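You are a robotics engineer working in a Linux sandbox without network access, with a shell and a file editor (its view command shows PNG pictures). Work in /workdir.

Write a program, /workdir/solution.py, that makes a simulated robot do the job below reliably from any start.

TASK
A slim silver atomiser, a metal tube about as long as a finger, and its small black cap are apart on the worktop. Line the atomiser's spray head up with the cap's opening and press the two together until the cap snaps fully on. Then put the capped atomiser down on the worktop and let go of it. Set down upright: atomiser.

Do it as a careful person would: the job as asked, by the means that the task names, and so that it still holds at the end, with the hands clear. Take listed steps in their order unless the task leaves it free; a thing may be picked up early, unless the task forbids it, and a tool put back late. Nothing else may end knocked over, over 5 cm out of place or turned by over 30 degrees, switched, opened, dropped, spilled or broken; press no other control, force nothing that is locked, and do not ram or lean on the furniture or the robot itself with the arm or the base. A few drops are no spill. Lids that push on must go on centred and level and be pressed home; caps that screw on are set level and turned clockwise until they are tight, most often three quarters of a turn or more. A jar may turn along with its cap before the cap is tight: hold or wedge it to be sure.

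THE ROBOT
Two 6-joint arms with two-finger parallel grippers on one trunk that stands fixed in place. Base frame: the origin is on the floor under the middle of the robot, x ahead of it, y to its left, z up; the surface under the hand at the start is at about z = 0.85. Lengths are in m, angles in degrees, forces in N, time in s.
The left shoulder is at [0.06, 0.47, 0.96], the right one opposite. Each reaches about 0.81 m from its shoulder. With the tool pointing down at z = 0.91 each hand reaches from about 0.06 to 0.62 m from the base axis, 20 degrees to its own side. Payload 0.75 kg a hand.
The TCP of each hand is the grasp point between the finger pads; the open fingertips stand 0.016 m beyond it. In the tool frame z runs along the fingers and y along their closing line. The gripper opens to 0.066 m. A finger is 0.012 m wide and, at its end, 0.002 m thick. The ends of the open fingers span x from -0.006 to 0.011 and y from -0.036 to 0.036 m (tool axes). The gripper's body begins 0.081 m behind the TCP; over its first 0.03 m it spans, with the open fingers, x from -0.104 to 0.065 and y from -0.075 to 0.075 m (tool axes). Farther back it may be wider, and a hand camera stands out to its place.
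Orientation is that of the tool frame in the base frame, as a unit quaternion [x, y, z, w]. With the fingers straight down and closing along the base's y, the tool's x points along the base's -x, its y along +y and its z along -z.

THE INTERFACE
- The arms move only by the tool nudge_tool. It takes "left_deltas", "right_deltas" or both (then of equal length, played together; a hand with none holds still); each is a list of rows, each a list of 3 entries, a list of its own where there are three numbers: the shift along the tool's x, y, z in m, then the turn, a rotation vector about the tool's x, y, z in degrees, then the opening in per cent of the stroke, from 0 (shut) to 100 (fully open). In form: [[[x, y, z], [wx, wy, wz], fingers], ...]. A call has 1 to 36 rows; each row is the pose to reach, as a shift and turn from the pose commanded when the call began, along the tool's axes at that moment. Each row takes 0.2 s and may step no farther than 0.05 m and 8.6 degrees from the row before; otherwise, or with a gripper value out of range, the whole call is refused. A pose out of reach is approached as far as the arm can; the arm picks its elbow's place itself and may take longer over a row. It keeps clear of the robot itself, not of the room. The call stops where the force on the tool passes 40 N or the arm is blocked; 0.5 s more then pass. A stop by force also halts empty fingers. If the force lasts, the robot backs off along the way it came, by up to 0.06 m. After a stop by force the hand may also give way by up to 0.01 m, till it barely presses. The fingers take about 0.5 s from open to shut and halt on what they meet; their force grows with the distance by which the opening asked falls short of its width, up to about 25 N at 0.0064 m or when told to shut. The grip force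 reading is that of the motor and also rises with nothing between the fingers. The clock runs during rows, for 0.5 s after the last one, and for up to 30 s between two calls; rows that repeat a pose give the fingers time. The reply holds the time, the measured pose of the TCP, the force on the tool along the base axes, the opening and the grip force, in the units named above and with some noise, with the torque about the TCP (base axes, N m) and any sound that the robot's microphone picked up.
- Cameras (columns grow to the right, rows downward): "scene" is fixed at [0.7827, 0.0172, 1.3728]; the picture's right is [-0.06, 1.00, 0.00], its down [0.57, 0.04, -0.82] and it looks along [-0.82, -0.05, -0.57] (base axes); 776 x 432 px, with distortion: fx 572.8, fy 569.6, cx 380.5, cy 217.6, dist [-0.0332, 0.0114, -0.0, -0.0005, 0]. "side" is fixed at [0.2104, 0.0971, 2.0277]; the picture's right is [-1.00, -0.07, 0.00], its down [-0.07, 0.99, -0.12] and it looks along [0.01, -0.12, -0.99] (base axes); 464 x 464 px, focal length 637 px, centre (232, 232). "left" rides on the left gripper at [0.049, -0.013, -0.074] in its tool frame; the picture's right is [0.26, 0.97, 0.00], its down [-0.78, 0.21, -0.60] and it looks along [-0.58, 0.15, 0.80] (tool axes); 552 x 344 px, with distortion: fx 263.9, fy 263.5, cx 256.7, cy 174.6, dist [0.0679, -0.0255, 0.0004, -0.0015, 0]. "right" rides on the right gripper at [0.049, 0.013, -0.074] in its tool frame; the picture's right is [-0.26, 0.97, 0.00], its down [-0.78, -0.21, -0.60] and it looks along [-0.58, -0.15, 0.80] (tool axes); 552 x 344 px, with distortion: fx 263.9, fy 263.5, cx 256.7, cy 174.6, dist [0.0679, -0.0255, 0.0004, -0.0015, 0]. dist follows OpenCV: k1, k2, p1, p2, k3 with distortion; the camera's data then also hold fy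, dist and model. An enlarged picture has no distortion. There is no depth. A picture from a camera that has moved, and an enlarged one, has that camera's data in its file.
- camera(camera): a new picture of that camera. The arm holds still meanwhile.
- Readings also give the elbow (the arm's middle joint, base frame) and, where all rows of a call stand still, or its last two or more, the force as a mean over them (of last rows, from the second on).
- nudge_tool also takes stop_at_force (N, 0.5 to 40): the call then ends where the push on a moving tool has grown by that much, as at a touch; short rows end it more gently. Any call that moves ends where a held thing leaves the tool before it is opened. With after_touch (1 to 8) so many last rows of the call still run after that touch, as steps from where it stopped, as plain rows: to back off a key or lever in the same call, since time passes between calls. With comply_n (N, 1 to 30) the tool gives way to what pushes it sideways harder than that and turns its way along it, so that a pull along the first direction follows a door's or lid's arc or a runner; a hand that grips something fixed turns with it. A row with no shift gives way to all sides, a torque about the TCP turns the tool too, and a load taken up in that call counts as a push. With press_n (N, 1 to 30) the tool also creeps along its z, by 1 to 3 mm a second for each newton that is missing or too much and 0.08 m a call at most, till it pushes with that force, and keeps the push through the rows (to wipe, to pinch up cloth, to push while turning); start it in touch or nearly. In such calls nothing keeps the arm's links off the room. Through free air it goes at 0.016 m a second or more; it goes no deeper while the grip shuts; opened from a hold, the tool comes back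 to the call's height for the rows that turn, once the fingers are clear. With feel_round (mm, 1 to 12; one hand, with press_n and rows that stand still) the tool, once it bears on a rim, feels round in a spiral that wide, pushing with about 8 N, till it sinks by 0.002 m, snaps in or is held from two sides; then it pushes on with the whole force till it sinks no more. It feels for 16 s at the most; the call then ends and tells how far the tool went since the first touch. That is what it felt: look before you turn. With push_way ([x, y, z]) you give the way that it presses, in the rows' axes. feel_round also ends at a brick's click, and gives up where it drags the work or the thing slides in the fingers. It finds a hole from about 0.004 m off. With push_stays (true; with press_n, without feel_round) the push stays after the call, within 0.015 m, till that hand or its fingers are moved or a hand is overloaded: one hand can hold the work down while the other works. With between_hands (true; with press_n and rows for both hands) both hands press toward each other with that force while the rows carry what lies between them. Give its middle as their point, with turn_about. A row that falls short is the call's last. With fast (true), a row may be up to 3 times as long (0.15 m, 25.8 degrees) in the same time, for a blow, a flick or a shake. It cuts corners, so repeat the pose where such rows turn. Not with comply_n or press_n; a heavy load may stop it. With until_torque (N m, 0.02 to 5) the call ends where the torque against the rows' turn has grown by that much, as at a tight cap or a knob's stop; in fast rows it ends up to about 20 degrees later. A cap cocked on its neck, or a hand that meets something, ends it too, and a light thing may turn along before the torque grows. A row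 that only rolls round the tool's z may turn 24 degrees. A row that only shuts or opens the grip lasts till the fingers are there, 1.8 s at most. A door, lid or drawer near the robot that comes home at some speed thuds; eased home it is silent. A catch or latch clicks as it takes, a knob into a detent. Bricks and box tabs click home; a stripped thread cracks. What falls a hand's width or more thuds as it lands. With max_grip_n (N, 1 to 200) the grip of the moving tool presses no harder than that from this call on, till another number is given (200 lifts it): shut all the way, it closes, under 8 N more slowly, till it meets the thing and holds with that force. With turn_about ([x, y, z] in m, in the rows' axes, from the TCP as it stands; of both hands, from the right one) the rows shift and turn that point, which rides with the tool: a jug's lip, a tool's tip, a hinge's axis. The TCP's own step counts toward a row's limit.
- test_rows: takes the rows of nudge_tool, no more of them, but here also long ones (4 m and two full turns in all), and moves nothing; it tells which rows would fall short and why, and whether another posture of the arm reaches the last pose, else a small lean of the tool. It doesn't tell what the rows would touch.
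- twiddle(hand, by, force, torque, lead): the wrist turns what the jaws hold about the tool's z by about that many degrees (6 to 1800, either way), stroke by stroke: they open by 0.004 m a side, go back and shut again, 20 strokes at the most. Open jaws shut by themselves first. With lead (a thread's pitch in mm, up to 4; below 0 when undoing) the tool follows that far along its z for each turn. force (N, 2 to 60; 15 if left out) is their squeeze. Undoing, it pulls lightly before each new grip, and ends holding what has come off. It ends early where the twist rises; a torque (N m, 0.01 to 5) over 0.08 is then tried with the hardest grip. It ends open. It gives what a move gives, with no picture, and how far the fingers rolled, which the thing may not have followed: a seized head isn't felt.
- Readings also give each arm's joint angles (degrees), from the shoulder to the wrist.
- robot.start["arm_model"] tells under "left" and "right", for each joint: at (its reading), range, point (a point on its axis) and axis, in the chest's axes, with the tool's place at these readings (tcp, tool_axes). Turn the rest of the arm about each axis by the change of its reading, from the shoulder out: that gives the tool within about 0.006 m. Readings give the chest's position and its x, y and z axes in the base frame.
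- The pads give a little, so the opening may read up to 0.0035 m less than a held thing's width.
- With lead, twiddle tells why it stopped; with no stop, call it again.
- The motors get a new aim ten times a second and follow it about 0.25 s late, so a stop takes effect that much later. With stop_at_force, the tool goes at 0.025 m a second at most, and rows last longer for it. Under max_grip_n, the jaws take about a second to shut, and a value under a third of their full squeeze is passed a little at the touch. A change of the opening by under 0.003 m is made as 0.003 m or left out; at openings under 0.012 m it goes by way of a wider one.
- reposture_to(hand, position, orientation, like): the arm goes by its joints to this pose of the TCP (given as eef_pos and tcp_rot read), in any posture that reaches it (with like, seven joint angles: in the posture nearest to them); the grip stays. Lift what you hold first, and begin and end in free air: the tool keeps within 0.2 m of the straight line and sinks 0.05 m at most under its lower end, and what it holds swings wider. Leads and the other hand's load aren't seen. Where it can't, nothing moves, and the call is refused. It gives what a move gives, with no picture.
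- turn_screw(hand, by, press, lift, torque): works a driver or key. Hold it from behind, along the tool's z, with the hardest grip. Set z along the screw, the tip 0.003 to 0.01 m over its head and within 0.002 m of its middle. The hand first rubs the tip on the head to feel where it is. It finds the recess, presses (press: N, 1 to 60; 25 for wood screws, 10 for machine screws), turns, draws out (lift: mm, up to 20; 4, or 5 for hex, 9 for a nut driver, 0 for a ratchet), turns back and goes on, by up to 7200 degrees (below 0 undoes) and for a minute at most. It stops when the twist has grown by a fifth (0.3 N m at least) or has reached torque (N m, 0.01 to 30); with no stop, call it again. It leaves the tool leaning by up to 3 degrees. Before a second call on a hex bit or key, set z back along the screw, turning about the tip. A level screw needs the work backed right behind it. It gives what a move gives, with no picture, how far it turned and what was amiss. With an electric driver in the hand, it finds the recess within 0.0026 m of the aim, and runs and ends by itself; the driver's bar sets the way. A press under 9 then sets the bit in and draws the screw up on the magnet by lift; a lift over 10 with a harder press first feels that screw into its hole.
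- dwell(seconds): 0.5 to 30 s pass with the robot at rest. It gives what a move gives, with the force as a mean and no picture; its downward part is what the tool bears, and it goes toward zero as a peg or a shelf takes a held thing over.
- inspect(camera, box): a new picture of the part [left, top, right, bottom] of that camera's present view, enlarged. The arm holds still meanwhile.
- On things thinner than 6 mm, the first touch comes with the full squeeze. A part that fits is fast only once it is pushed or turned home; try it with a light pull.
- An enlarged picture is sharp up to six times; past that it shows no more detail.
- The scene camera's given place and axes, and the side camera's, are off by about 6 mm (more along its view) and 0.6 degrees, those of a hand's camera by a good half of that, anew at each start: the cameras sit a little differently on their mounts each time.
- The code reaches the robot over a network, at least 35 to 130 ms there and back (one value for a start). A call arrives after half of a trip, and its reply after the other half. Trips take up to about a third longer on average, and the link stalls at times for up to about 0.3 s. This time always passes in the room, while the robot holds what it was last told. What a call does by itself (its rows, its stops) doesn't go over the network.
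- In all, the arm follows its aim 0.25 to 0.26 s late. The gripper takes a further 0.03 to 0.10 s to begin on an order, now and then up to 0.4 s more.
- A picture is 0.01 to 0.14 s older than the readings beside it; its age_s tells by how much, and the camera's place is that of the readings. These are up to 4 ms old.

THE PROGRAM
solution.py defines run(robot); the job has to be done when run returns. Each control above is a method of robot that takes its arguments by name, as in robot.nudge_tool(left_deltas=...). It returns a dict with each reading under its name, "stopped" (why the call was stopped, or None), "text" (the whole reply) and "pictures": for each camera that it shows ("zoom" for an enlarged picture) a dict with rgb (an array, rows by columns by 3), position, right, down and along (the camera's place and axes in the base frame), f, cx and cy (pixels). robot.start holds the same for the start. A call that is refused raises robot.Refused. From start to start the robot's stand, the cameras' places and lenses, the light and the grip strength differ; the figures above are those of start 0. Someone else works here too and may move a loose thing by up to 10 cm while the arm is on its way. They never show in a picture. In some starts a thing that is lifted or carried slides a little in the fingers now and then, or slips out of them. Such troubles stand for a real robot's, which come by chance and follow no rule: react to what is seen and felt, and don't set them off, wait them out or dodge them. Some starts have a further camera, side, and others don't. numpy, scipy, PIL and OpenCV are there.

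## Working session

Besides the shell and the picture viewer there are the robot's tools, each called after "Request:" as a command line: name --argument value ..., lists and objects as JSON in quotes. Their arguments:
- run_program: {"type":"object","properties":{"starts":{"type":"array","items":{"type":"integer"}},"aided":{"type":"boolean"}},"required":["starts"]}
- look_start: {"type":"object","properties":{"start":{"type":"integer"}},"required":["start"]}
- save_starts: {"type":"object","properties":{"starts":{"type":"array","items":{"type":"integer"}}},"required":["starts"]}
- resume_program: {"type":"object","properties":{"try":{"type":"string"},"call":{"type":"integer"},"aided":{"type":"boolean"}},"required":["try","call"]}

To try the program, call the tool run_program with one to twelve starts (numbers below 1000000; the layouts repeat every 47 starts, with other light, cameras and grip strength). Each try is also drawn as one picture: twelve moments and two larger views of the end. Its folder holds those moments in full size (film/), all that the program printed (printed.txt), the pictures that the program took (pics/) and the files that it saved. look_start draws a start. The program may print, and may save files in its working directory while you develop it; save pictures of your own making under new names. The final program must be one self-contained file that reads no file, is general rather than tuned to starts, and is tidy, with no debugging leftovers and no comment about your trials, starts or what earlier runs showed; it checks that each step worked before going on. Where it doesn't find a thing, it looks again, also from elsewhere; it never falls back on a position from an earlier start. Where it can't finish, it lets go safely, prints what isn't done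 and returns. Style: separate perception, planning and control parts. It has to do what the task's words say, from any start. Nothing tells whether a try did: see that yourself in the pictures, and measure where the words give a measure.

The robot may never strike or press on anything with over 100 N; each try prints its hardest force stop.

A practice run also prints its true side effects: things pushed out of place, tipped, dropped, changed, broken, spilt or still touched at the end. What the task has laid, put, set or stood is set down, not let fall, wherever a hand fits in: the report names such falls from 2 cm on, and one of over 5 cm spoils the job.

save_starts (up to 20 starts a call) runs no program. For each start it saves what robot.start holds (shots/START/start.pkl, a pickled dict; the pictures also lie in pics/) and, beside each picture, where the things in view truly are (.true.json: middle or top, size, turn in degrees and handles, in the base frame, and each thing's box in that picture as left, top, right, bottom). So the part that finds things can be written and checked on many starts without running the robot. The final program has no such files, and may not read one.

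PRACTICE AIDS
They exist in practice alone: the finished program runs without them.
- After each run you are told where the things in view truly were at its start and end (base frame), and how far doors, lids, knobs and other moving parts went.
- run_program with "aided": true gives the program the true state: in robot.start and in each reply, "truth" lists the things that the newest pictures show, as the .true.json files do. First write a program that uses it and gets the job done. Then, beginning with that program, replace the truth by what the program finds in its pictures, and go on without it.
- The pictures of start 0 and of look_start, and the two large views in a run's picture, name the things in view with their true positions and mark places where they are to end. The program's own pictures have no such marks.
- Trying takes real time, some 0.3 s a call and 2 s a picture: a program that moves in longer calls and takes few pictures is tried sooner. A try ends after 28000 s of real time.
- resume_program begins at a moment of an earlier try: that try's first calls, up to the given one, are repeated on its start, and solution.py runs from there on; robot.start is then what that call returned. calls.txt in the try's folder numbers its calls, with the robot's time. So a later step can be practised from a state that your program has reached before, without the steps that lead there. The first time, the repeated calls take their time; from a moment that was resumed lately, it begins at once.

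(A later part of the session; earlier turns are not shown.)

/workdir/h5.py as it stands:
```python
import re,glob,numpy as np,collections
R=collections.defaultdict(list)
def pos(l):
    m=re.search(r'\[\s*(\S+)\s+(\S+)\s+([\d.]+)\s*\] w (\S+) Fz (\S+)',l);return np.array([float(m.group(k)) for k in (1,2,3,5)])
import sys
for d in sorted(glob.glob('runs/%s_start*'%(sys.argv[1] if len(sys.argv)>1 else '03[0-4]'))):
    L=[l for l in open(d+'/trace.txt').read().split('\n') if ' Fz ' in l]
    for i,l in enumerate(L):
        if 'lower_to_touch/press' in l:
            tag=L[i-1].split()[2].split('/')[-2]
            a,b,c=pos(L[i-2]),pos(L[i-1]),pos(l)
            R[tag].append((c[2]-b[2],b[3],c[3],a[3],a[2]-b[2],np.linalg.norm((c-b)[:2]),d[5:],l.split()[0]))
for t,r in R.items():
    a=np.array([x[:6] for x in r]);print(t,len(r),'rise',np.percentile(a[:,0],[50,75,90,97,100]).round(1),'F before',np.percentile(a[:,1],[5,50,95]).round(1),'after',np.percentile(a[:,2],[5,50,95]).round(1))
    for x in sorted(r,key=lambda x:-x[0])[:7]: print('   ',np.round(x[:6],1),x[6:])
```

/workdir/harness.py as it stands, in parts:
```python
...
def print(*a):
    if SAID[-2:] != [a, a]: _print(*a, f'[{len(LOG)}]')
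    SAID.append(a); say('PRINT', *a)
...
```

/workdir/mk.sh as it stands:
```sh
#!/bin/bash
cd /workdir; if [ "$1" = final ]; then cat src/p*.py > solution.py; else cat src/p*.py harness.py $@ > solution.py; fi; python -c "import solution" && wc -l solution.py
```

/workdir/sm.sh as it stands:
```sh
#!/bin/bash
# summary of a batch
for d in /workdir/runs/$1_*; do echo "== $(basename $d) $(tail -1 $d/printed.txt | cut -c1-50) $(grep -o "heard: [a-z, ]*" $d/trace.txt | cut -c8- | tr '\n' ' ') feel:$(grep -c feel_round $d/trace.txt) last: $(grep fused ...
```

Request:
run_program --starts '[122,123,124,125,126,127,128,129,130,131,132,133]'

```text
start 122: the program ran to its end; ended at 149 s after 104 calls; force stops 0; side effects: none; picture: runs/035_start122/film.png
truly, at the start (base frame, m): atomiser middle [0.417, 0.0, 0.858], turned -90.0 degrees; worktop top [0.68, -0.12, 0.85], turned -90.0 degrees; atomiser cap middle [0.45, 0.13, 0.862], turned -90.0 degrees; kitchen scale tare button middle [0.604, -0.205, 0.869], slid to -0.0 (shut 0.0, open 0.002); cereal bowl middle [0.66, 0.27, 0.884], turned -90.0 degrees; kitchen scale middle [0.69, -0.15, 0.859], turned -90.0 degrees; top right drawer middle [0.542, -0.118, 0.689], slid to 0.0 (shut 0.0, open 0.4); slice of bread middle [0.679, 0.07, 0.863]; side plate middle [0.68, 0.07, 0.86], turned -90.0 degrees; sponge middle [0.63, 0.43, 0.866]; tumbler middle [0.615, -0.34, 0.896], turned -90.0 degrees; top left drawer middle [0.542, 0.328, 0.689], slid to 0.0 (shut 0.0, open 0.4)
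truly, at the end (base frame, m): atomiser middle [0.408, 0.005, 0.893], turned -174.0 degrees; worktop top [0.68, -0.12, 0.85], turned -90.0 degrees; atomiser cap middle [0.408, 0.005, 0.929], turned -106.0 degrees; kitchen scale tare button middle [0.604, -0.205, 0.869], slid to -0.0 (shut 0.0, open 0.002); tumbler middle [0.615, -0.34, 0.896], turned -90.0 degrees; cereal bowl middle [0.66, 0.27, 0.884], turned -90.0 degrees; sponge middle [0.63, 0.43, 0.866]; mug middle [0.625, -0.51, 0.897], turned -110.0 degrees
truly, parts that move: kitchen scale tare button slides from 0 (shut) to 2 (open) mm: -0 at the start, -0 to -0 on the way, -0 at the end; top right drawer slides from 0 (shut) to 400 (open) mm: 0 at the start, 0 to 0 on the way, 0 at the end; top left drawer slides from 0 (shut) to 400 (open) mm: 0 at the start, 0 to 0 on the way, 0 at the end; middle right drawer slides from 0 (shut) to 400 (open) mm: 0 at the start, 0 to 0 on the way, 0 at the end
The atomiser is capped and stands on the worktop. [104]
calls 104 pics 29 cpu 16 t 148.7

start 123: the program ran to its end; ended at 149 s after 105 calls; force stops 0; side effects: none; picture: runs/035_start123/film.png
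truly, at the start (base frame, m): atomiser middle [0.367, -0.05, 0.858], turned -90.0 degrees; worktop top [0.63, -0.17, 0.85], turned -90.0 degrees; atomiser cap middle [0.4, 0.08, 0.862], turned -90.0 degrees; kitchen scale tare button middle [0.554, -0.255, 0.869], slid to -0.0 (shut 0.0, open 0.002); cereal bowl middle [0.61, 0.22, 0.884], turned -90.0 degrees; kitchen scale middle [0.64, -0.2, 0.859], turned -90.0 degrees; slice of bread middle [0.629, 0.02, 0.863]; side plate middle [0.63, 0.02, 0.86], turned -90.0 degrees; tumbler middle [0.565, -0.39, 0.896], turned -90.0 degrees; sponge middle [0.58, 0.38, 0.866]; dish brush middle [0.735, 0.24, 0.87], turned -87.0 degrees
truly, at the end (base frame, m): atomiser middle [0.368, -0.041, 0.893], turned 177.0 degrees; worktop top [0.63, -0.17, 0.85], turned -90.0 degrees; atomiser cap middle [0.368, -0.041, 0.929], turned -106.0 degrees; tumbler middle [0.565, -0.39, 0.896], turned -90.0 degrees; sponge middle [0.58, 0.38, 0.866]; cereal bowl middle [0.61, 0.22, 0.884], turned -90.0 degrees; kitchen scale middle [0.64, -0.2, 0.859], turned -90.0 degrees; top left drawer middle [0.492, 0.278, 0.689], slid to 0.0 (shut 0.0, open 0.4); top right drawer middle [0.492, -0.168, 0.689], slid to 0.0 (shut 0.0, open 0.4); mug middle [0.575, -0.56, 0.897], turned -110.0 degrees
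truly, parts that move: kitchen scale tare button slides from 0 (shut) to 2 (open) mm: -0 at the start, -0 to -0 on the way, -0 at the end; top left drawer slides from 0 (shut) to 400 (open) mm: 0 at the start, 0 to 0 on the way, 0 at the end; top right drawer slides from 0 (shut) to 400 (open) mm: 0 at the start, 0 to 0 on the way, 0 at the end
The atomiser is capped and stands on the worktop. [105]
calls 105 pics 31 cpu 18 t 148.5

start 124: the program ran to its end; ended at 153 s after 108 calls; force stops 0; side effects: none; picture: runs/035_start124/film.png
truly, at the start (base frame, m): atomiser middle [0.367, -0.1, 0.858], turned -90.0 degrees; worktop top [0.63, -0.22, 0.85], turned -90.0 degrees; atomiser cap middle [0.4, 0.03, 0.862], turned -90.0 degrees; kitchen scale tare button middle [0.554, -0.305, 0.869], slid to -0.0 (shut 0.0, open 0.002); slice of bread middle [0.629, -0.03, 0.863]; kitchen scale middle [0.64, -0.25, 0.859], turned -90.0 degrees; side plate middle [0.63, -0.03, 0.86], turned -90.0 degrees; cereal bowl middle [0.61, 0.17, 0.884], turned -90.0 degrees; tumbler middle [0.565, -0.44, 0.896], turned -90.0 degrees; top right drawer middle [0.492, -0.218, 0.689], slid to 0.0 (shut 0.0, open 0.4)
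truly, at the end (base frame, m): atomiser middle [0.397, -0.091, 0.893], turned 176.0 degrees; atomiser cap middle [0.397, -0.091, 0.929], turned -109.0 degrees; kitchen scale tare button middle [0.554, -0.305, 0.869], slid to -0.0 (shut 0.0, open 0.002); sponge middle [0.58, 0.33, 0.866]; tumbler middle [0.565, -0.44, 0.896], turned -90.0 degrees; cereal bowl middle [0.61, 0.17, 0.884], turned -90.0 degrees; kitchen scale middle [0.64, -0.25, 0.859], turned -90.0 degrees; top left drawer middle [0.492, 0.228, 0.689], slid to 0.0 (shut 0.0, open 0.4); top right drawer middle [0.492, -0.218, 0.689], slid to 0.0 (shut 0.0, open 0.4)
truly, parts that move: kitchen scale tare button slides from 0 (shut) to 2 (open) mm: -0 at the start, -0 to -0 on the way, -0 at the end; top right drawer slides from 0 (shut) to 400 (open) mm: 0 at the start, 0 to 0 on the way, 0 at the end; top left drawer slides from 0 (shut) to 400 (open) mm: 0 at the start, 0 to 0 on the way, 0 at the end; middle right drawer slides from 0 (shut) to 400 (open) mm: 0 at the start, 0 to 0 on the way, 0 at the end; toaster cancel button slides from 0 (shut) to 2 (open) mm: -0 at the start, -0 to -0 on the way, -0 at the end
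The atomiser is capped and stands on the worktop. [108]
calls 108 pics 33 cpu 21 t 153.2

start 125: the program ran to its end; ended at 152 s after 108 calls; force stops 0; side effects: none; picture: runs/035_start125/film.png
truly, at the start (base frame, m): atomiser middle [0.417, 0.0, 0.858], turned -90.0 degrees; worktop top [0.68, -0.12, 0.85], turned -90.0 degrees; atomiser cap middle [0.45, 0.13, 0.862], turned -90.0 degrees; kitchen scale tare button middle [0.604, -0.205, 0.869], slid to -0.0 (shut 0.0, open 0.002)
truly, at the end (base frame, m): atomiser middle [0.418, 0.012, 0.893], turned -161.0 degrees; worktop top [0.68, -0.12, 0.85], turned -90.0 degrees; atomiser cap middle [0.418, 0.012, 0.929], turned -104.0 degrees; kitchen scale tare button middle [0.604, -0.205, 0.869], slid to -0.0 (shut 0.0, open 0.002); tumbler middle [0.615, -0.34, 0.896], turned -90.0 degrees; cereal bowl middle [0.66, 0.27, 0.884], turned -90.0 degrees; mug middle [0.625, -0.51, 0.897], turned -110.0 degrees
truly, parts that move: kitchen scale tare button slides from 0 (shut) to 2 (open) mm: -0 at the start, -0 to -0 on the way, -0 at the end; top left drawer slides from 0 (shut) to 400 (open) mm: 0 at the start, 0 to 0 on the way, 0 at the end; top right drawer slides from 0 (shut) to 400 (open) mm: 0 at the start, 0 to 0 on the way, 0 at the end; middle right drawer slides from 0 (shut) to 400 (open) mm: 0 at the start, 0 to 0 on the way, 0 at the end
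The atomiser is capped and stands on the worktop. [108]
calls 108 pics 33 cpu 22 t 152.0

start 126: the program ran to its end; ended at 171 s after 121 calls; force stops 0; side effects: none; picture: runs/035_start126/film.png
truly, at the start (base frame, m): atomiser middle [0.367, -0.05, 0.858], turned -90.0 degrees; worktop top [0.63, -0.17, 0.85], turned -90.0 degrees; atomiser cap middle [0.4, 0.08, 0.862], turned -90.0 degrees; kitchen scale tare button middle [0.554, -0.255, 0.869], slid to -0.0 (shut 0.0, open 0.002); kitchen scale middle [0.64, -0.2, 0.859], turned -90.0 degrees; slice of bread middle [0.629, 0.02, 0.863]; side plate middle [0.63, 0.02, 0.86], turned -90.0 degrees; top right drawer middle [0.492, -0.168, 0.689], slid to 0.0 (shut 0.0, open 0.4); tumbler middle [0.565, -0.39, 0.896], turned -90.0 degrees; cereal bowl middle [0.61, 0.22, 0.884], turned -90.0 degrees
truly, at the end (base frame, m): atomiser middle [0.369, -0.041, 0.893], turned 178.0 degrees; worktop top [0.63, -0.17, 0.85], turned -90.0 degrees; atomiser cap middle [0.369, -0.041, 0.929], turned -94.0 degrees; kitchen scale tare button middle [0.554, -0.255, 0.869], slid to -0.0 (shut 0.0, open 0.002); tumbler middle [0.565, -0.39, 0.896], turned -90.0 degrees; cereal bowl middle [0.61, 0.22, 0.884], turned -90.0 degrees; kitchen scale middle [0.64, -0.2, 0.859], turned -90.0 degrees; top left drawer middle [0.492, 0.278, 0.689], slid to 0.0 (shut 0.0, open 0.4); top right drawer middle [0.492, -0.168, 0.689], slid to 0.0 (shut 0.0, open 0.4); mug middle [0.575, -0.56, 0.897], turned -110.0 degrees
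truly, parts that move: kitchen scale tare button slides from 0 (shut) to 2 (open) mm: -0 at the start, -0 to -0 on the way, -0 at the end; top right drawer slides from 0 (shut) to 400 (open) mm: 0 at the start, 0 to 0 on the way, 0 at the end; top left drawer slides from 0 (shut) to 400 (open) mm: 0 at the start, 0 to 0 on the way, 0 at the end; toaster cancel button slides from 0 (shut) to 2 (open) mm: -0 at the start, -0 to -0 on the way, -0 at the end; middle right drawer slides from 0 (shut) to 400 (open) mm: 0 at the start, 0 to 0 on the way, 0 at the end
The atomiser is capped and stands on the worktop. [121]
calls 121 pics 36 cpu 22 t 170.6

start 127: the program ran to its end; ended at 150 s after 104 calls; force stops 0; side effects: none; picture: runs/035_start127/film.png
truly, at the start (base frame, m): atomiser middle [0.367, -0.1, 0.858], turned -90.0 degrees; worktop top [0.63, -0.22, 0.85], turned -90.0 degrees; atomiser cap middle [0.4, 0.03, 0.862], turned -90.0 degrees; kitchen scale tare button middle [0.554, -0.305, 0.869], slid to -0.0 (shut 0.0, open 0.002); cereal bowl middle [0.61, 0.17, 0.884], turned -90.0 degrees; kitchen scale middle [0.64, -0.25, 0.859], turned -90.0 degrees; tumbler middle [0.565, -0.44, 0.896], turned -90.0 degrees; sponge middle [0.58, 0.33, 0.866]; slice of bread middle [0.629, -0.03, 0.863]; top right drawer middle [0.492, -0.218, 0.689], slid to 0.0 (shut 0.0, open 0.4); side plate middle [0.63, -0.03, 0.86], turned -90.0 degrees; top left drawer middle [0.492, 0.228, 0.689], slid to 0.0 (shut 0.0, open 0.4); toaster cancel button middle [0.675, -0.44, 0.888], slid to -0.0 (shut 0.0, open 0.002); dish brush middle [0.735, 0.19, 0.87], turned -87.0 degrees
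truly, at the end (base frame, m): atomiser middle [0.386, -0.11, 0.893], turned -175.0 degrees; worktop top [0.63, -0.22, 0.85], turned -90.0 degrees; atomiser cap middle [0.386, -0.11, 0.929], turned -100.0 degrees; kitchen scale tare button middle [0.554, -0.305, 0.869], slid to -0.0 (shut 0.0, open 0.002); sponge middle [0.58, 0.33, 0.866]; tumbler middle [0.565, -0.44, 0.896], turned -90.0 degrees; cereal bowl middle [0.61, 0.17, 0.884], turned -90.0 degrees; kitchen scale middle [0.64, -0.25, 0.859], turned -90.0 degrees; top right drawer middle [0.492, -0.218, 0.689], slid to 0.0 (shut 0.0, open 0.4); top left drawer middle [0.492, 0.228, 0.689], slid to 0.0 (shut 0.0, open 0.4)
truly, parts that move: kitchen scale tare button slides from 0 (shut) to 2 (open) mm: -0 at the start, -0 to -0 on the way, -0 at the end; top right drawer slides from 0 (shut) to 400 (open) mm: 0 at the start, 0 to 0 on the way, 0 at the end; top left drawer slides from 0 (shut) to 400 (open) mm: 0 at the start, 0 to 0 on the way, 0 at the end; toaster cancel button slides from 0 (shut) to 2 (open) mm: -0 at the start, -0 to -0 on the way, -0 at the end; middle right drawer slides from 0 (shut) to 400 (open) mm: 0 at the start, 0 to 0 on the way, 0 at the end
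The atomiser is capped and stands on the worktop. [104]
calls 104 pics 29 cpu 16 t 149.9

start 128: the program ran to its end; ended at 150 s after 105 calls; force stops 0; side effects: none; picture: runs/035_start128/film.png
truly, at the start (base frame, m): atomiser middle [0.367, -0.05, 0.858], turned -90.0 degrees; worktop top [0.63, -0.17, 0.85], turned -90.0 degrees; atomiser cap middle [0.4, 0.08, 0.862], turned -90.0 degrees; cereal bowl middle [0.61, 0.22, 0.884], turned -90.0 degrees; kitchen scale tare button middle [0.554, -0.255, 0.869], slid to -0.0 (shut 0.0, open 0.002); sponge middle [0.58, 0.38, 0.866]; slice of bread middle [0.629, 0.02, 0.863]; side plate middle [0.63, 0.02, 0.86], turned -90.0 degrees; top left drawer middle [0.492, 0.278, 0.689], slid to 0.0 (shut 0.0, open 0.4)
truly, at the end (base frame, m): atomiser middle [0.375, -0.045, 0.893], turned -168.0 degrees; worktop top [0.63, -0.17, 0.85], turned -90.0 degrees; atomiser cap middle [0.375, -0.045, 0.929], turned -101.0 degrees; tumbler middle [0.565, -0.39, 0.896], turned -90.0 degrees; sponge middle [0.58, 0.38, 0.866]; cereal bowl middle [0.61, 0.22, 0.884], turned -90.0 degrees; kitchen scale middle [0.64, -0.2, 0.859], turned -90.0 degrees; top left drawer middle [0.492, 0.278, 0.689], slid to 0.0 (shut 0.0, open 0.4); top right drawer middle [0.492, -0.168, 0.689], slid to 0.0 (shut 0.0, open 0.4); mug middle [0.575, -0.56, 0.897], turned -110.0 degrees
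truly, parts that move: kitchen scale tare button slides from 0 (shut) to 2 (open) mm: -0 at the start, -0 to -0 on the way, -0 at the end; top left drawer slides from 0 (shut) to 400 (open) mm: 0 at the start, 0 to 0 on the way, 0 at the end; top right drawer slides from 0 (shut) to 400 (open) mm: 0 at the start, 0 to 0 on the way, 0 at the end; toaster cancel button slides from 0 (shut) to 2 (open) mm: -0 at the start, -0 to -0 on the way, -0 at the end; middle right drawer slides from 0 (shut) to 400 (open) mm: 0 at the start, 0 to 0 on the way, 0 at the end
The atomiser is capped and stands on the worktop. [105]
calls 105 pics 29 cpu 17 t 150.2

start 129: the program ran to its end; ended at 150 s after 107 calls; force stops 0; side effects: none; picture: runs/035_start129/film.png
truly, at the start (base frame, m): atomiser middle [0.367, -0.1, 0.858], turned -90.0 degrees; worktop top [0.63, -0.22, 0.85], turned -90.0 degrees; atomiser cap middle [0.4, 0.03, 0.862], turned -90.0 degrees; kitchen scale tare button middle [0.554, -0.305, 0.869], slid to -0.0 (shut 0.0, open 0.002); cereal bowl middle [0.61, 0.17, 0.884], turned -90.0 degrees; kitchen scale middle [0.64, -0.25, 0.859], turned -90.0 degrees; slice of bread middle [0.629, -0.03, 0.863]; side plate middle [0.63, -0.03, 0.86], turned -90.0 degrees; tumbler middle [0.565, -0.44, 0.896], turned -90.0 degrees; sponge middle [0.58, 0.33, 0.866]; top right drawer middle [0.492, -0.218, 0.689], slid to 0.0 (shut 0.0, open 0.4)
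truly, at the end (base frame, m): atomiser middle [0.38, -0.089, 0.893], turned -174.0 degrees; atomiser cap middle [0.38, -0.089, 0.929], turned -96.0 degrees; tumbler middle [0.565, -0.44, 0.896], turned -90.0 degrees; cereal bowl middle [0.61, 0.17, 0.884], turned -90.0 degrees; kitchen scale middle [0.64, -0.25, 0.859], turned -90.0 degrees; top left drawer middle [0.492, 0.228, 0.689], slid to 0.0 (shut 0.0, open 0.4); top right drawer middle [0.492, -0.218, 0.689], slid to 0.0 (shut 0.0, open 0.4)
truly, parts that move: kitchen scale tare button slides from 0 (shut) to 2 (open) mm: -0 at the start, -0 to -0 on the way, -0 at the end; top right drawer slides from 0 (shut) to 400 (open) mm: 0 at the start, 0 to 0 on the way, 0 at the end; top left drawer slides from 0 (shut) to 400 (open) mm: 0 at the start, 0 to 0 on the way, 0 at the end; middle right drawer slides from 0 (shut) to 400 (open) mm: 0 at the start, 0 to 0 on the way, 0 at the end; toaster cancel button slides from 0 (shut) to 2 (open) mm: -0 at the start, -0 to -0 on the way, -0 at the end
The atomiser is capped and stands on the worktop. [107]
calls 107 pics 32 cpu 18 t 150.2

start 130: the program ran to its end; ended at 221 s after 155 calls; force stops 0; side effects: none; picture: runs/035_start130/film.png
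truly, at the start (base frame, m): atomiser middle [0.367, -0.05, 0.858], turned -90.0 degrees; worktop top [0.63, -0.17, 0.85], turned -90.0 degrees; atomiser cap middle [0.4, 0.08, 0.862], turned -90.0 degrees; cereal bowl middle [0.61, 0.22, 0.884], turned -90.0 degrees; slice of bread middle [0.629, 0.02, 0.863]; side plate middle [0.63, 0.02, 0.86], turned -90.0 degrees; kitchen scale tare button middle [0.554, -0.255, 0.869], slid to -0.0 (shut 0.0, open 0.002); sponge middle [0.58, 0.38, 0.866]; kitchen scale middle [0.64, -0.2, 0.859], turned -90.0 degrees; top right drawer middle [0.492, -0.168, 0.689], slid to 0.0 (shut 0.0, open 0.4); dish brush middle [0.735, 0.24, 0.87], turned -87.0 degrees
truly, at the end (base frame, m): atomiser middle [0.384, -0.043, 0.893], turned 175.0 degrees; worktop top [0.63, -0.17, 0.85], turned -90.0 degrees; atomiser cap middle [0.384, -0.043, 0.929], turned -88.0 degrees; kitchen scale tare button middle [0.554, -0.255, 0.869], slid to -0.0 (shut 0.0, open 0.002); tumbler middle [0.565, -0.39, 0.896], turned -90.0 degrees; sponge middle [0.58, 0.38, 0.866]; cereal bowl middle [0.61, 0.22, 0.884], turned -90.0 degrees; kitchen scale middle [0.64, -0.2, 0.859], turned -90.0 degrees; top left drawer middle [0.492, 0.278, 0.689], slid to 0.0 (shut 0.0, open 0.4)
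truly, parts that move: kitchen scale tare button slides from 0 (shut) to 2 (open) mm: -0 at the start, -0 to -0 on the way, -0 at the end; top right drawer slides from 0 (shut) to 400 (open) mm: 0 at the start, 0 to 0 on the way, 0 at the end; toaster cancel button slides from 0 (shut) to 2 (open) mm: -0 at the start, -0 to -0 on the way, -0 at the end; top left drawer slides from 0 (shut) to 400 (open) mm: 0 at the start, 0 to 0 on the way, 0 at the end
Starting over: the atomiser is no longer in front of the right hand. [11]
Starting over: the atomiser had to be laid anew. [55]
The atomiser is capped and stands on the worktop. [155]
calls 155 pics 42 cpu 28 t 221.1

start 131: the program ran to its end; ended at 187 s after 128 calls; force stops 0; side effects: none; picture: runs/035_start131/film.png
truly, at the start (base frame, m): atomiser middle [0.367, -0.1, 0.858], turned -90.0 degrees; worktop top [0.63, -0.22, 0.85], turned -90.0 degrees; atomiser cap middle [0.4, 0.03, 0.862], turned -90.0 degrees; cereal bowl middle [0.61, 0.17, 0.884], turned -90.0 degrees; kitchen scale tare button middle [0.554, -0.305, 0.869], slid to -0.0 (shut 0.0, open 0.002); slice of bread middle [0.629, -0.03, 0.863]; side plate middle [0.63, -0.03, 0.86], turned -90.0 degrees; sponge middle [0.58, 0.33, 0.866]; kitchen scale middle [0.64, -0.25, 0.859], turned -90.0 degrees; top right drawer middle [0.492, -0.218, 0.689], slid to 0.0 (shut 0.0, open 0.4); top left drawer middle [0.492, 0.228, 0.689], slid to 0.0 (shut 0.0, open 0.4); tumbler middle [0.565, -0.44, 0.896], turned -90.0 degrees; dish brush middle [0.735, 0.19, 0.87], turned -87.0 degrees
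truly, at the end (base frame, m): atomiser middle [0.362, -0.093, 0.893], turned -119.0 degrees; atomiser cap middle [0.362, -0.093, 0.929], turned -100.0 degrees; sponge middle [0.58, 0.33, 0.866]; tumbler middle [0.565, -0.44, 0.896], turned -90.0 degrees; cereal bowl middle [0.61, 0.17, 0.884], turned -90.0 degrees; kitchen scale middle [0.64, -0.25, 0.859], turned -90.0 degrees; top right drawer middle [0.492, -0.218, 0.689], slid to 0.0 (shut 0.0, open 0.4); top left drawer middle [0.492, 0.228, 0.689], slid to 0.0 (shut 0.0, open 0.4)
truly, parts that move: kitchen scale tare button slides from 0 (shut) to 2 (open) mm: -0 at the start, -0 to -0 on the way, -0 at the end; top right drawer slides from 0 (shut) to 400 (open) mm: 0 at the start, 0 to 0 on the way, 0 at the end; top left drawer slides from 0 (shut) to 400 (open) mm: 0 at the start, 0 to 0 on the way, 0 at the end; middle right drawer slides from 0 (shut) to 400 (open) mm: 0 at the start, 0 to 0 on the way, 0 at the end
Starting over: the atomiser is no longer in front of the right hand. [11]
The atomiser is capped and stands on the worktop. [128]
calls 128 pics 35 cpu 22 t 186.4

start 132: the program ran to its end; ended at 180 s after 117 calls; force stops 0; side effects: none; picture: runs/035_start132/film.png
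truly, at the start (base frame, m): atomiser middle [0.367, -0.05, 0.858], turned -90.0 degrees; worktop top [0.63, -0.17, 0.85], turned -90.0 degrees; atomiser cap middle [0.4, 0.08, 0.862], turned -90.0 degrees; kitchen scale tare button middle [0.554, -0.255, 0.869], slid to -0.0 (shut 0.0, open 0.002); cereal bowl middle [0.61, 0.22, 0.884], turned -90.0 degrees; kitchen scale middle [0.64, -0.2, 0.859], turned -90.0 degrees; tumbler middle [0.565, -0.39, 0.896], turned -90.0 degrees; top right drawer middle [0.492, -0.168, 0.689], slid to 0.0 (shut 0.0, open 0.4); slice of bread middle [0.629, 0.02, 0.863]; side plate middle [0.63, 0.02, 0.86], turned -90.0 degrees; sponge middle [0.58, 0.38, 0.866]; top left drawer middle [0.492, 0.278, 0.689], slid to 0.0 (shut 0.0, open 0.4); toaster cancel button middle [0.675, -0.39, 0.888], slid to -0.0 (shut 0.0, open 0.002)
truly, at the end (base frame, m): atomiser middle [0.373, -0.042, 0.893], turned 54.0 degrees; worktop top [0.63, -0.17, 0.85], turned -90.0 degrees; atomiser cap middle [0.373, -0.042, 0.929], turned -104.0 degrees; tumbler middle [0.565, -0.39, 0.896], turned -90.0 degrees; sponge middle [0.58, 0.38, 0.866]; cereal bowl middle [0.61, 0.22, 0.884], turned -90.0 degrees; kitchen scale middle [0.64, -0.2, 0.859], turned -90.0 degrees; top left drawer middle [0.492, 0.278, 0.689], slid to 0.0 (shut 0.0, open 0.4); top right drawer middle [0.492, -0.168, 0.689], slid to 0.0 (shut 0.0, open 0.4); mug middle [0.575, -0.56, 0.897], turned -110.0 degrees
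truly, parts that move: kitchen scale tare button slides from 0 (shut) to 2 (open) mm: -0 at the start, -0 to -0 on the way, -0 at the end; top right drawer slides from 0 (shut) to 400 (open) mm: 0 at the start, 0 to 0 on the way, 0 at the end; top left drawer slides from 0 (shut) to 400 (open) mm: 0 at the start, 0 to 0 on the way, 0 at the end; toaster cancel button slides from 0 (shut) to 2 (open) mm: -0 at the start, -0 to -0 on the way, -0 at the end; middle right drawer slides from 0 (shut) to 400 (open) mm: 0 at the start, 0 to 0 on the way, 0 at the end
Starting over: the atomiser is no longer in front of the right hand. [11]
The atomiser is capped and stands on the worktop. [117]
calls 117 pics 36 cpu 23 t 180.0

start 133: the program ran to its end; ended at 141 s after 99 calls; force stops 0; side effects: none; picture: runs/035_start133/film.png
truly, at the start (base frame, m): atomiser middle [0.367, -0.1, 0.858], turned -90.0 degrees; worktop top [0.63, -0.22, 0.85], turned -90.0 degrees; atomiser cap middle [0.4, 0.03, 0.862], turned -90.0 degrees; kitchen scale tare button middle [0.554, -0.305, 0.869], slid to -0.0 (shut 0.0, open 0.002); kitchen scale middle [0.64, -0.25, 0.859], turned -90.0 degrees; tumbler middle [0.565, -0.44, 0.896], turned -90.0 degrees; top right drawer middle [0.492, -0.218, 0.689], slid to 0.0 (shut 0.0, open 0.4); slice of bread middle [0.629, -0.03, 0.863]; side plate middle [0.63, -0.03, 0.86], turned -90.0 degrees; cereal bowl middle [0.61, 0.17, 0.884], turned -90.0 degrees; toaster cancel button middle [0.675, -0.44, 0.888], slid to -0.0 (shut 0.0, open 0.002); sponge middle [0.58, 0.33, 0.866]
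truly, at the end (base frame, m): atomiser middle [0.375, -0.108, 0.893], turned 176.0 degrees; worktop top [0.63, -0.22, 0.85], turned -90.0 degrees; atomiser cap middle [0.375, -0.108, 0.929], turned -100.0 degrees; kitchen scale tare button middle [0.554, -0.305, 0.869], slid to -0.0 (shut 0.0, open 0.002); sponge middle [0.58, 0.33, 0.866]; tumbler middle [0.565, -0.44, 0.896], turned -90.0 degrees; cereal bowl middle [0.61, 0.17, 0.884], turned -90.0 degrees; kitchen scale middle [0.64, -0.25, 0.859], turned -90.0 degrees; top right drawer middle [0.492, -0.218, 0.689], slid to 0.0 (shut 0.0, open 0.4); top left drawer middle [0.492, 0.228, 0.689], slid to 0.0 (shut 0.0, open 0.4)
truly, parts that move: kitchen scale tare button slides from 0 (shut) to 2 (open) mm: -0 at the start, -0 to -0 on the way, -0 at the end; top right drawer slides from 0 (shut) to 400 (open) mm: 0 at the start, 0 to 0 on the way, 0 at the end; toaster cancel button slides from 0 (shut) to 2 (open) mm: -0 at the start, -0 to -0 on the way, -0 at the end; top left drawer slides from 0 (shut) to 400 (open) mm: 0 at the start, 0 to 0 on the way, 0 at the end; middle right drawer slides from 0 (shut) to 400 (open) mm: 0 at the start, 0 to 0 on the way, 0 at the end
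The atomiser is capped and stands on the worktop. [99]
calls 99 pics 27 cpu 17 t 141.3
```

```bash
cd /workdir && (./sm.sh 034; ./sm.sh 035) | sed -E 's/== 03._start//; s/calls.* t [0-9.]+//; s/  +/ /g' | cut -c1-110; python h5.py 035 | grep -v '^ '; python -c "
import cv2
im=cv2.imread('runs/035_start130/film.png');print(im.shape);cv2.imwrite('m.png',cv2.resize(im,None,fx=1200/im.shape[1],fy=1200/im.shape[1],interpolation=cv2.INTER_AREA))"
```

```text
110 snap feel:0 last: 2 [0.1 0.5 6.5] [-0.6 0.3] n=2
111 snap feel:0 last: 2 [-0.3 -0.3 4.5] [ 0.2 -0.7] n=2
112 snap feel:0 last: 2 [-0.3 -0.5 4.3] [-0.5 0.5] n=3
113 snap feel:0 last: 2 [-0.2 1.3 -0.2] [ 0.3 -0.5] n=5
114 snap feel:0 last: 2 [0.5 0.6 2.5] [-0.1 -0. ] n=3
115 snap feel:0 last: 2 [ 0.6 -0.2 3.4] [-0.6 0.4] n=5
116 snap feel:0 last: 2 [0.4 0.1 3.6] [-0.5 -2.4] n=3
117 snap feel:0 last: 2 [-0.3 0.5 5.5] [-0.2 -0.1] n=5
118 snap feel:0 last: 2 [-0. -0.4 5.8] [ 0. -0.4] n=4
119 snap feel:0 last: 2 [-0.3 0.6 3.1] [ 0. -0.5] n=3
120 snap feel:0 last: 2 [-0.6 0.9 3.1] [0.2 0.1] n=4
121 snap feel:0 last: 2 [-0.2 -0.5 5.8] [-1.3 -0.4] n=3
122 snap feel:0 last: 2 [-0.5 -0. 5. ] [-0.1 -0.7] n=3
123 snap feel:0 last: 2 [0.4 1. 4.8] [-0.2 -0.5] n=4
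124 snap feel:0 last: 2 [-0.6 0.1 1.9] [-0.1 -0.3] n=4
125 snap feel:0 last: 2 [-0.2 -0.4 4.7] [ 0.1 -0.2] n=3
126 snap feel:0 last: 2 [-0.1 -0.6 2.9] [-0.6 0.7] n=3
127 snap feel:0 last: 2 [0.1 0.7 1.6] [ 0.3 -0.4] n=3
128 snap feel:0 last: 2 [ 0.6 -0.2 5. ] [0.1 0.2] n=3
129 snap feel:0 last: 2 [ 0.8 -0.7 4.6] [0.5 0.9] n=4
130 snap feel:0 last: 2 [0. 0.1 6.3] [-2.1 -0.1] n=2
131 snap feel:0 last: 2 [0.7 0.5 4. ] [1.1 0.3] n=3
132 snap feel:0 last: 2 [0.2 0.9 3.6] [ 0.2 -0.5] n=3
133 snap feel:0 last: 2 [-0.1 0.4 3.6] [-2.3 -1.1] n=2
reach_round_lying 14 rise [0.2 0.4 0.4 1.4 2. ] F before [12.3 13.9 16.1] after [-3.3  0.8  3.1]
stand 24 rise [0.2 0.4 0.5 0.7 1. ] F before [11.2 12.8 14.4] after [-4.1 -2.3  1.4]
slip_on 12 rise [0.2 0.4 0.4 0.5 0.5] F before [11.4 12.1 13.6] after [-1.8  1.8  3.8]
lay_down 1 rise [0.1 0.1 0.1 0.1 0.1] F before [14.3 14.3 14.3] after [-3.7 -3.7 -3.7]
(1000, 1280, 3)
```

View /workdir/m.png

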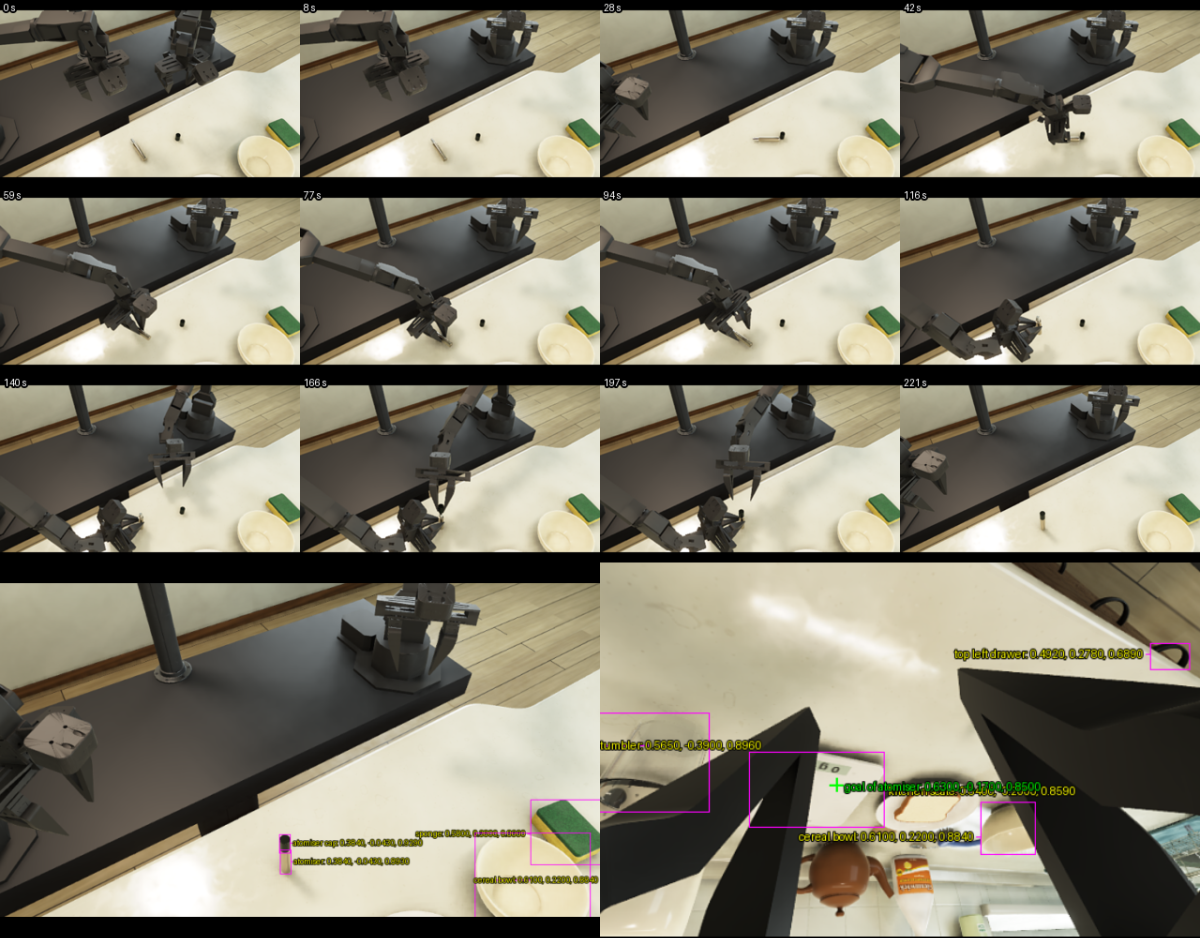

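```bash
cd /workdir && ./mk.sh final && cp solution.py old/solution_final_a.py && grep -n -i "truth\|open(\|pickle\|imwrite\|trial\b\|debug\|sleep" solution.py | cut -c1-110; grep -n "print(" solution.py | cut -c1-110; grep -n "^# ====" solution.py | cut -c1-6,90-; awk 'length>130' solution.py | wc -l
```

```text
1737 solution.py
285:            trial = pool + step * (pool[rng.permutation(population)] - pool[rng.permutation(population)])
286:            trial += (elite - pool) * rng.uniform(0, 0.5 if spread else 1.0, (population, 1))
287:            trial_value = value_of(trial)
289:            pool[better], value[better] = trial[better], trial_value[better]
551:    def footprint(self, part, directions):
569:                expected = self.footprint(part, [blob.direction, np.cross(UP, blob.direction)])
1380:                print("The atomiser is capped and stands on the worktop.")
1383:                print(f"Starting over: {mishap}.")
1731:                print(f"While letting go: {mishap}.")
1733:        print(f"Not done: {undone}.")
33:# ==== geometry
147:# == perception
732:# ==== planning
994:# ===== control
0
```

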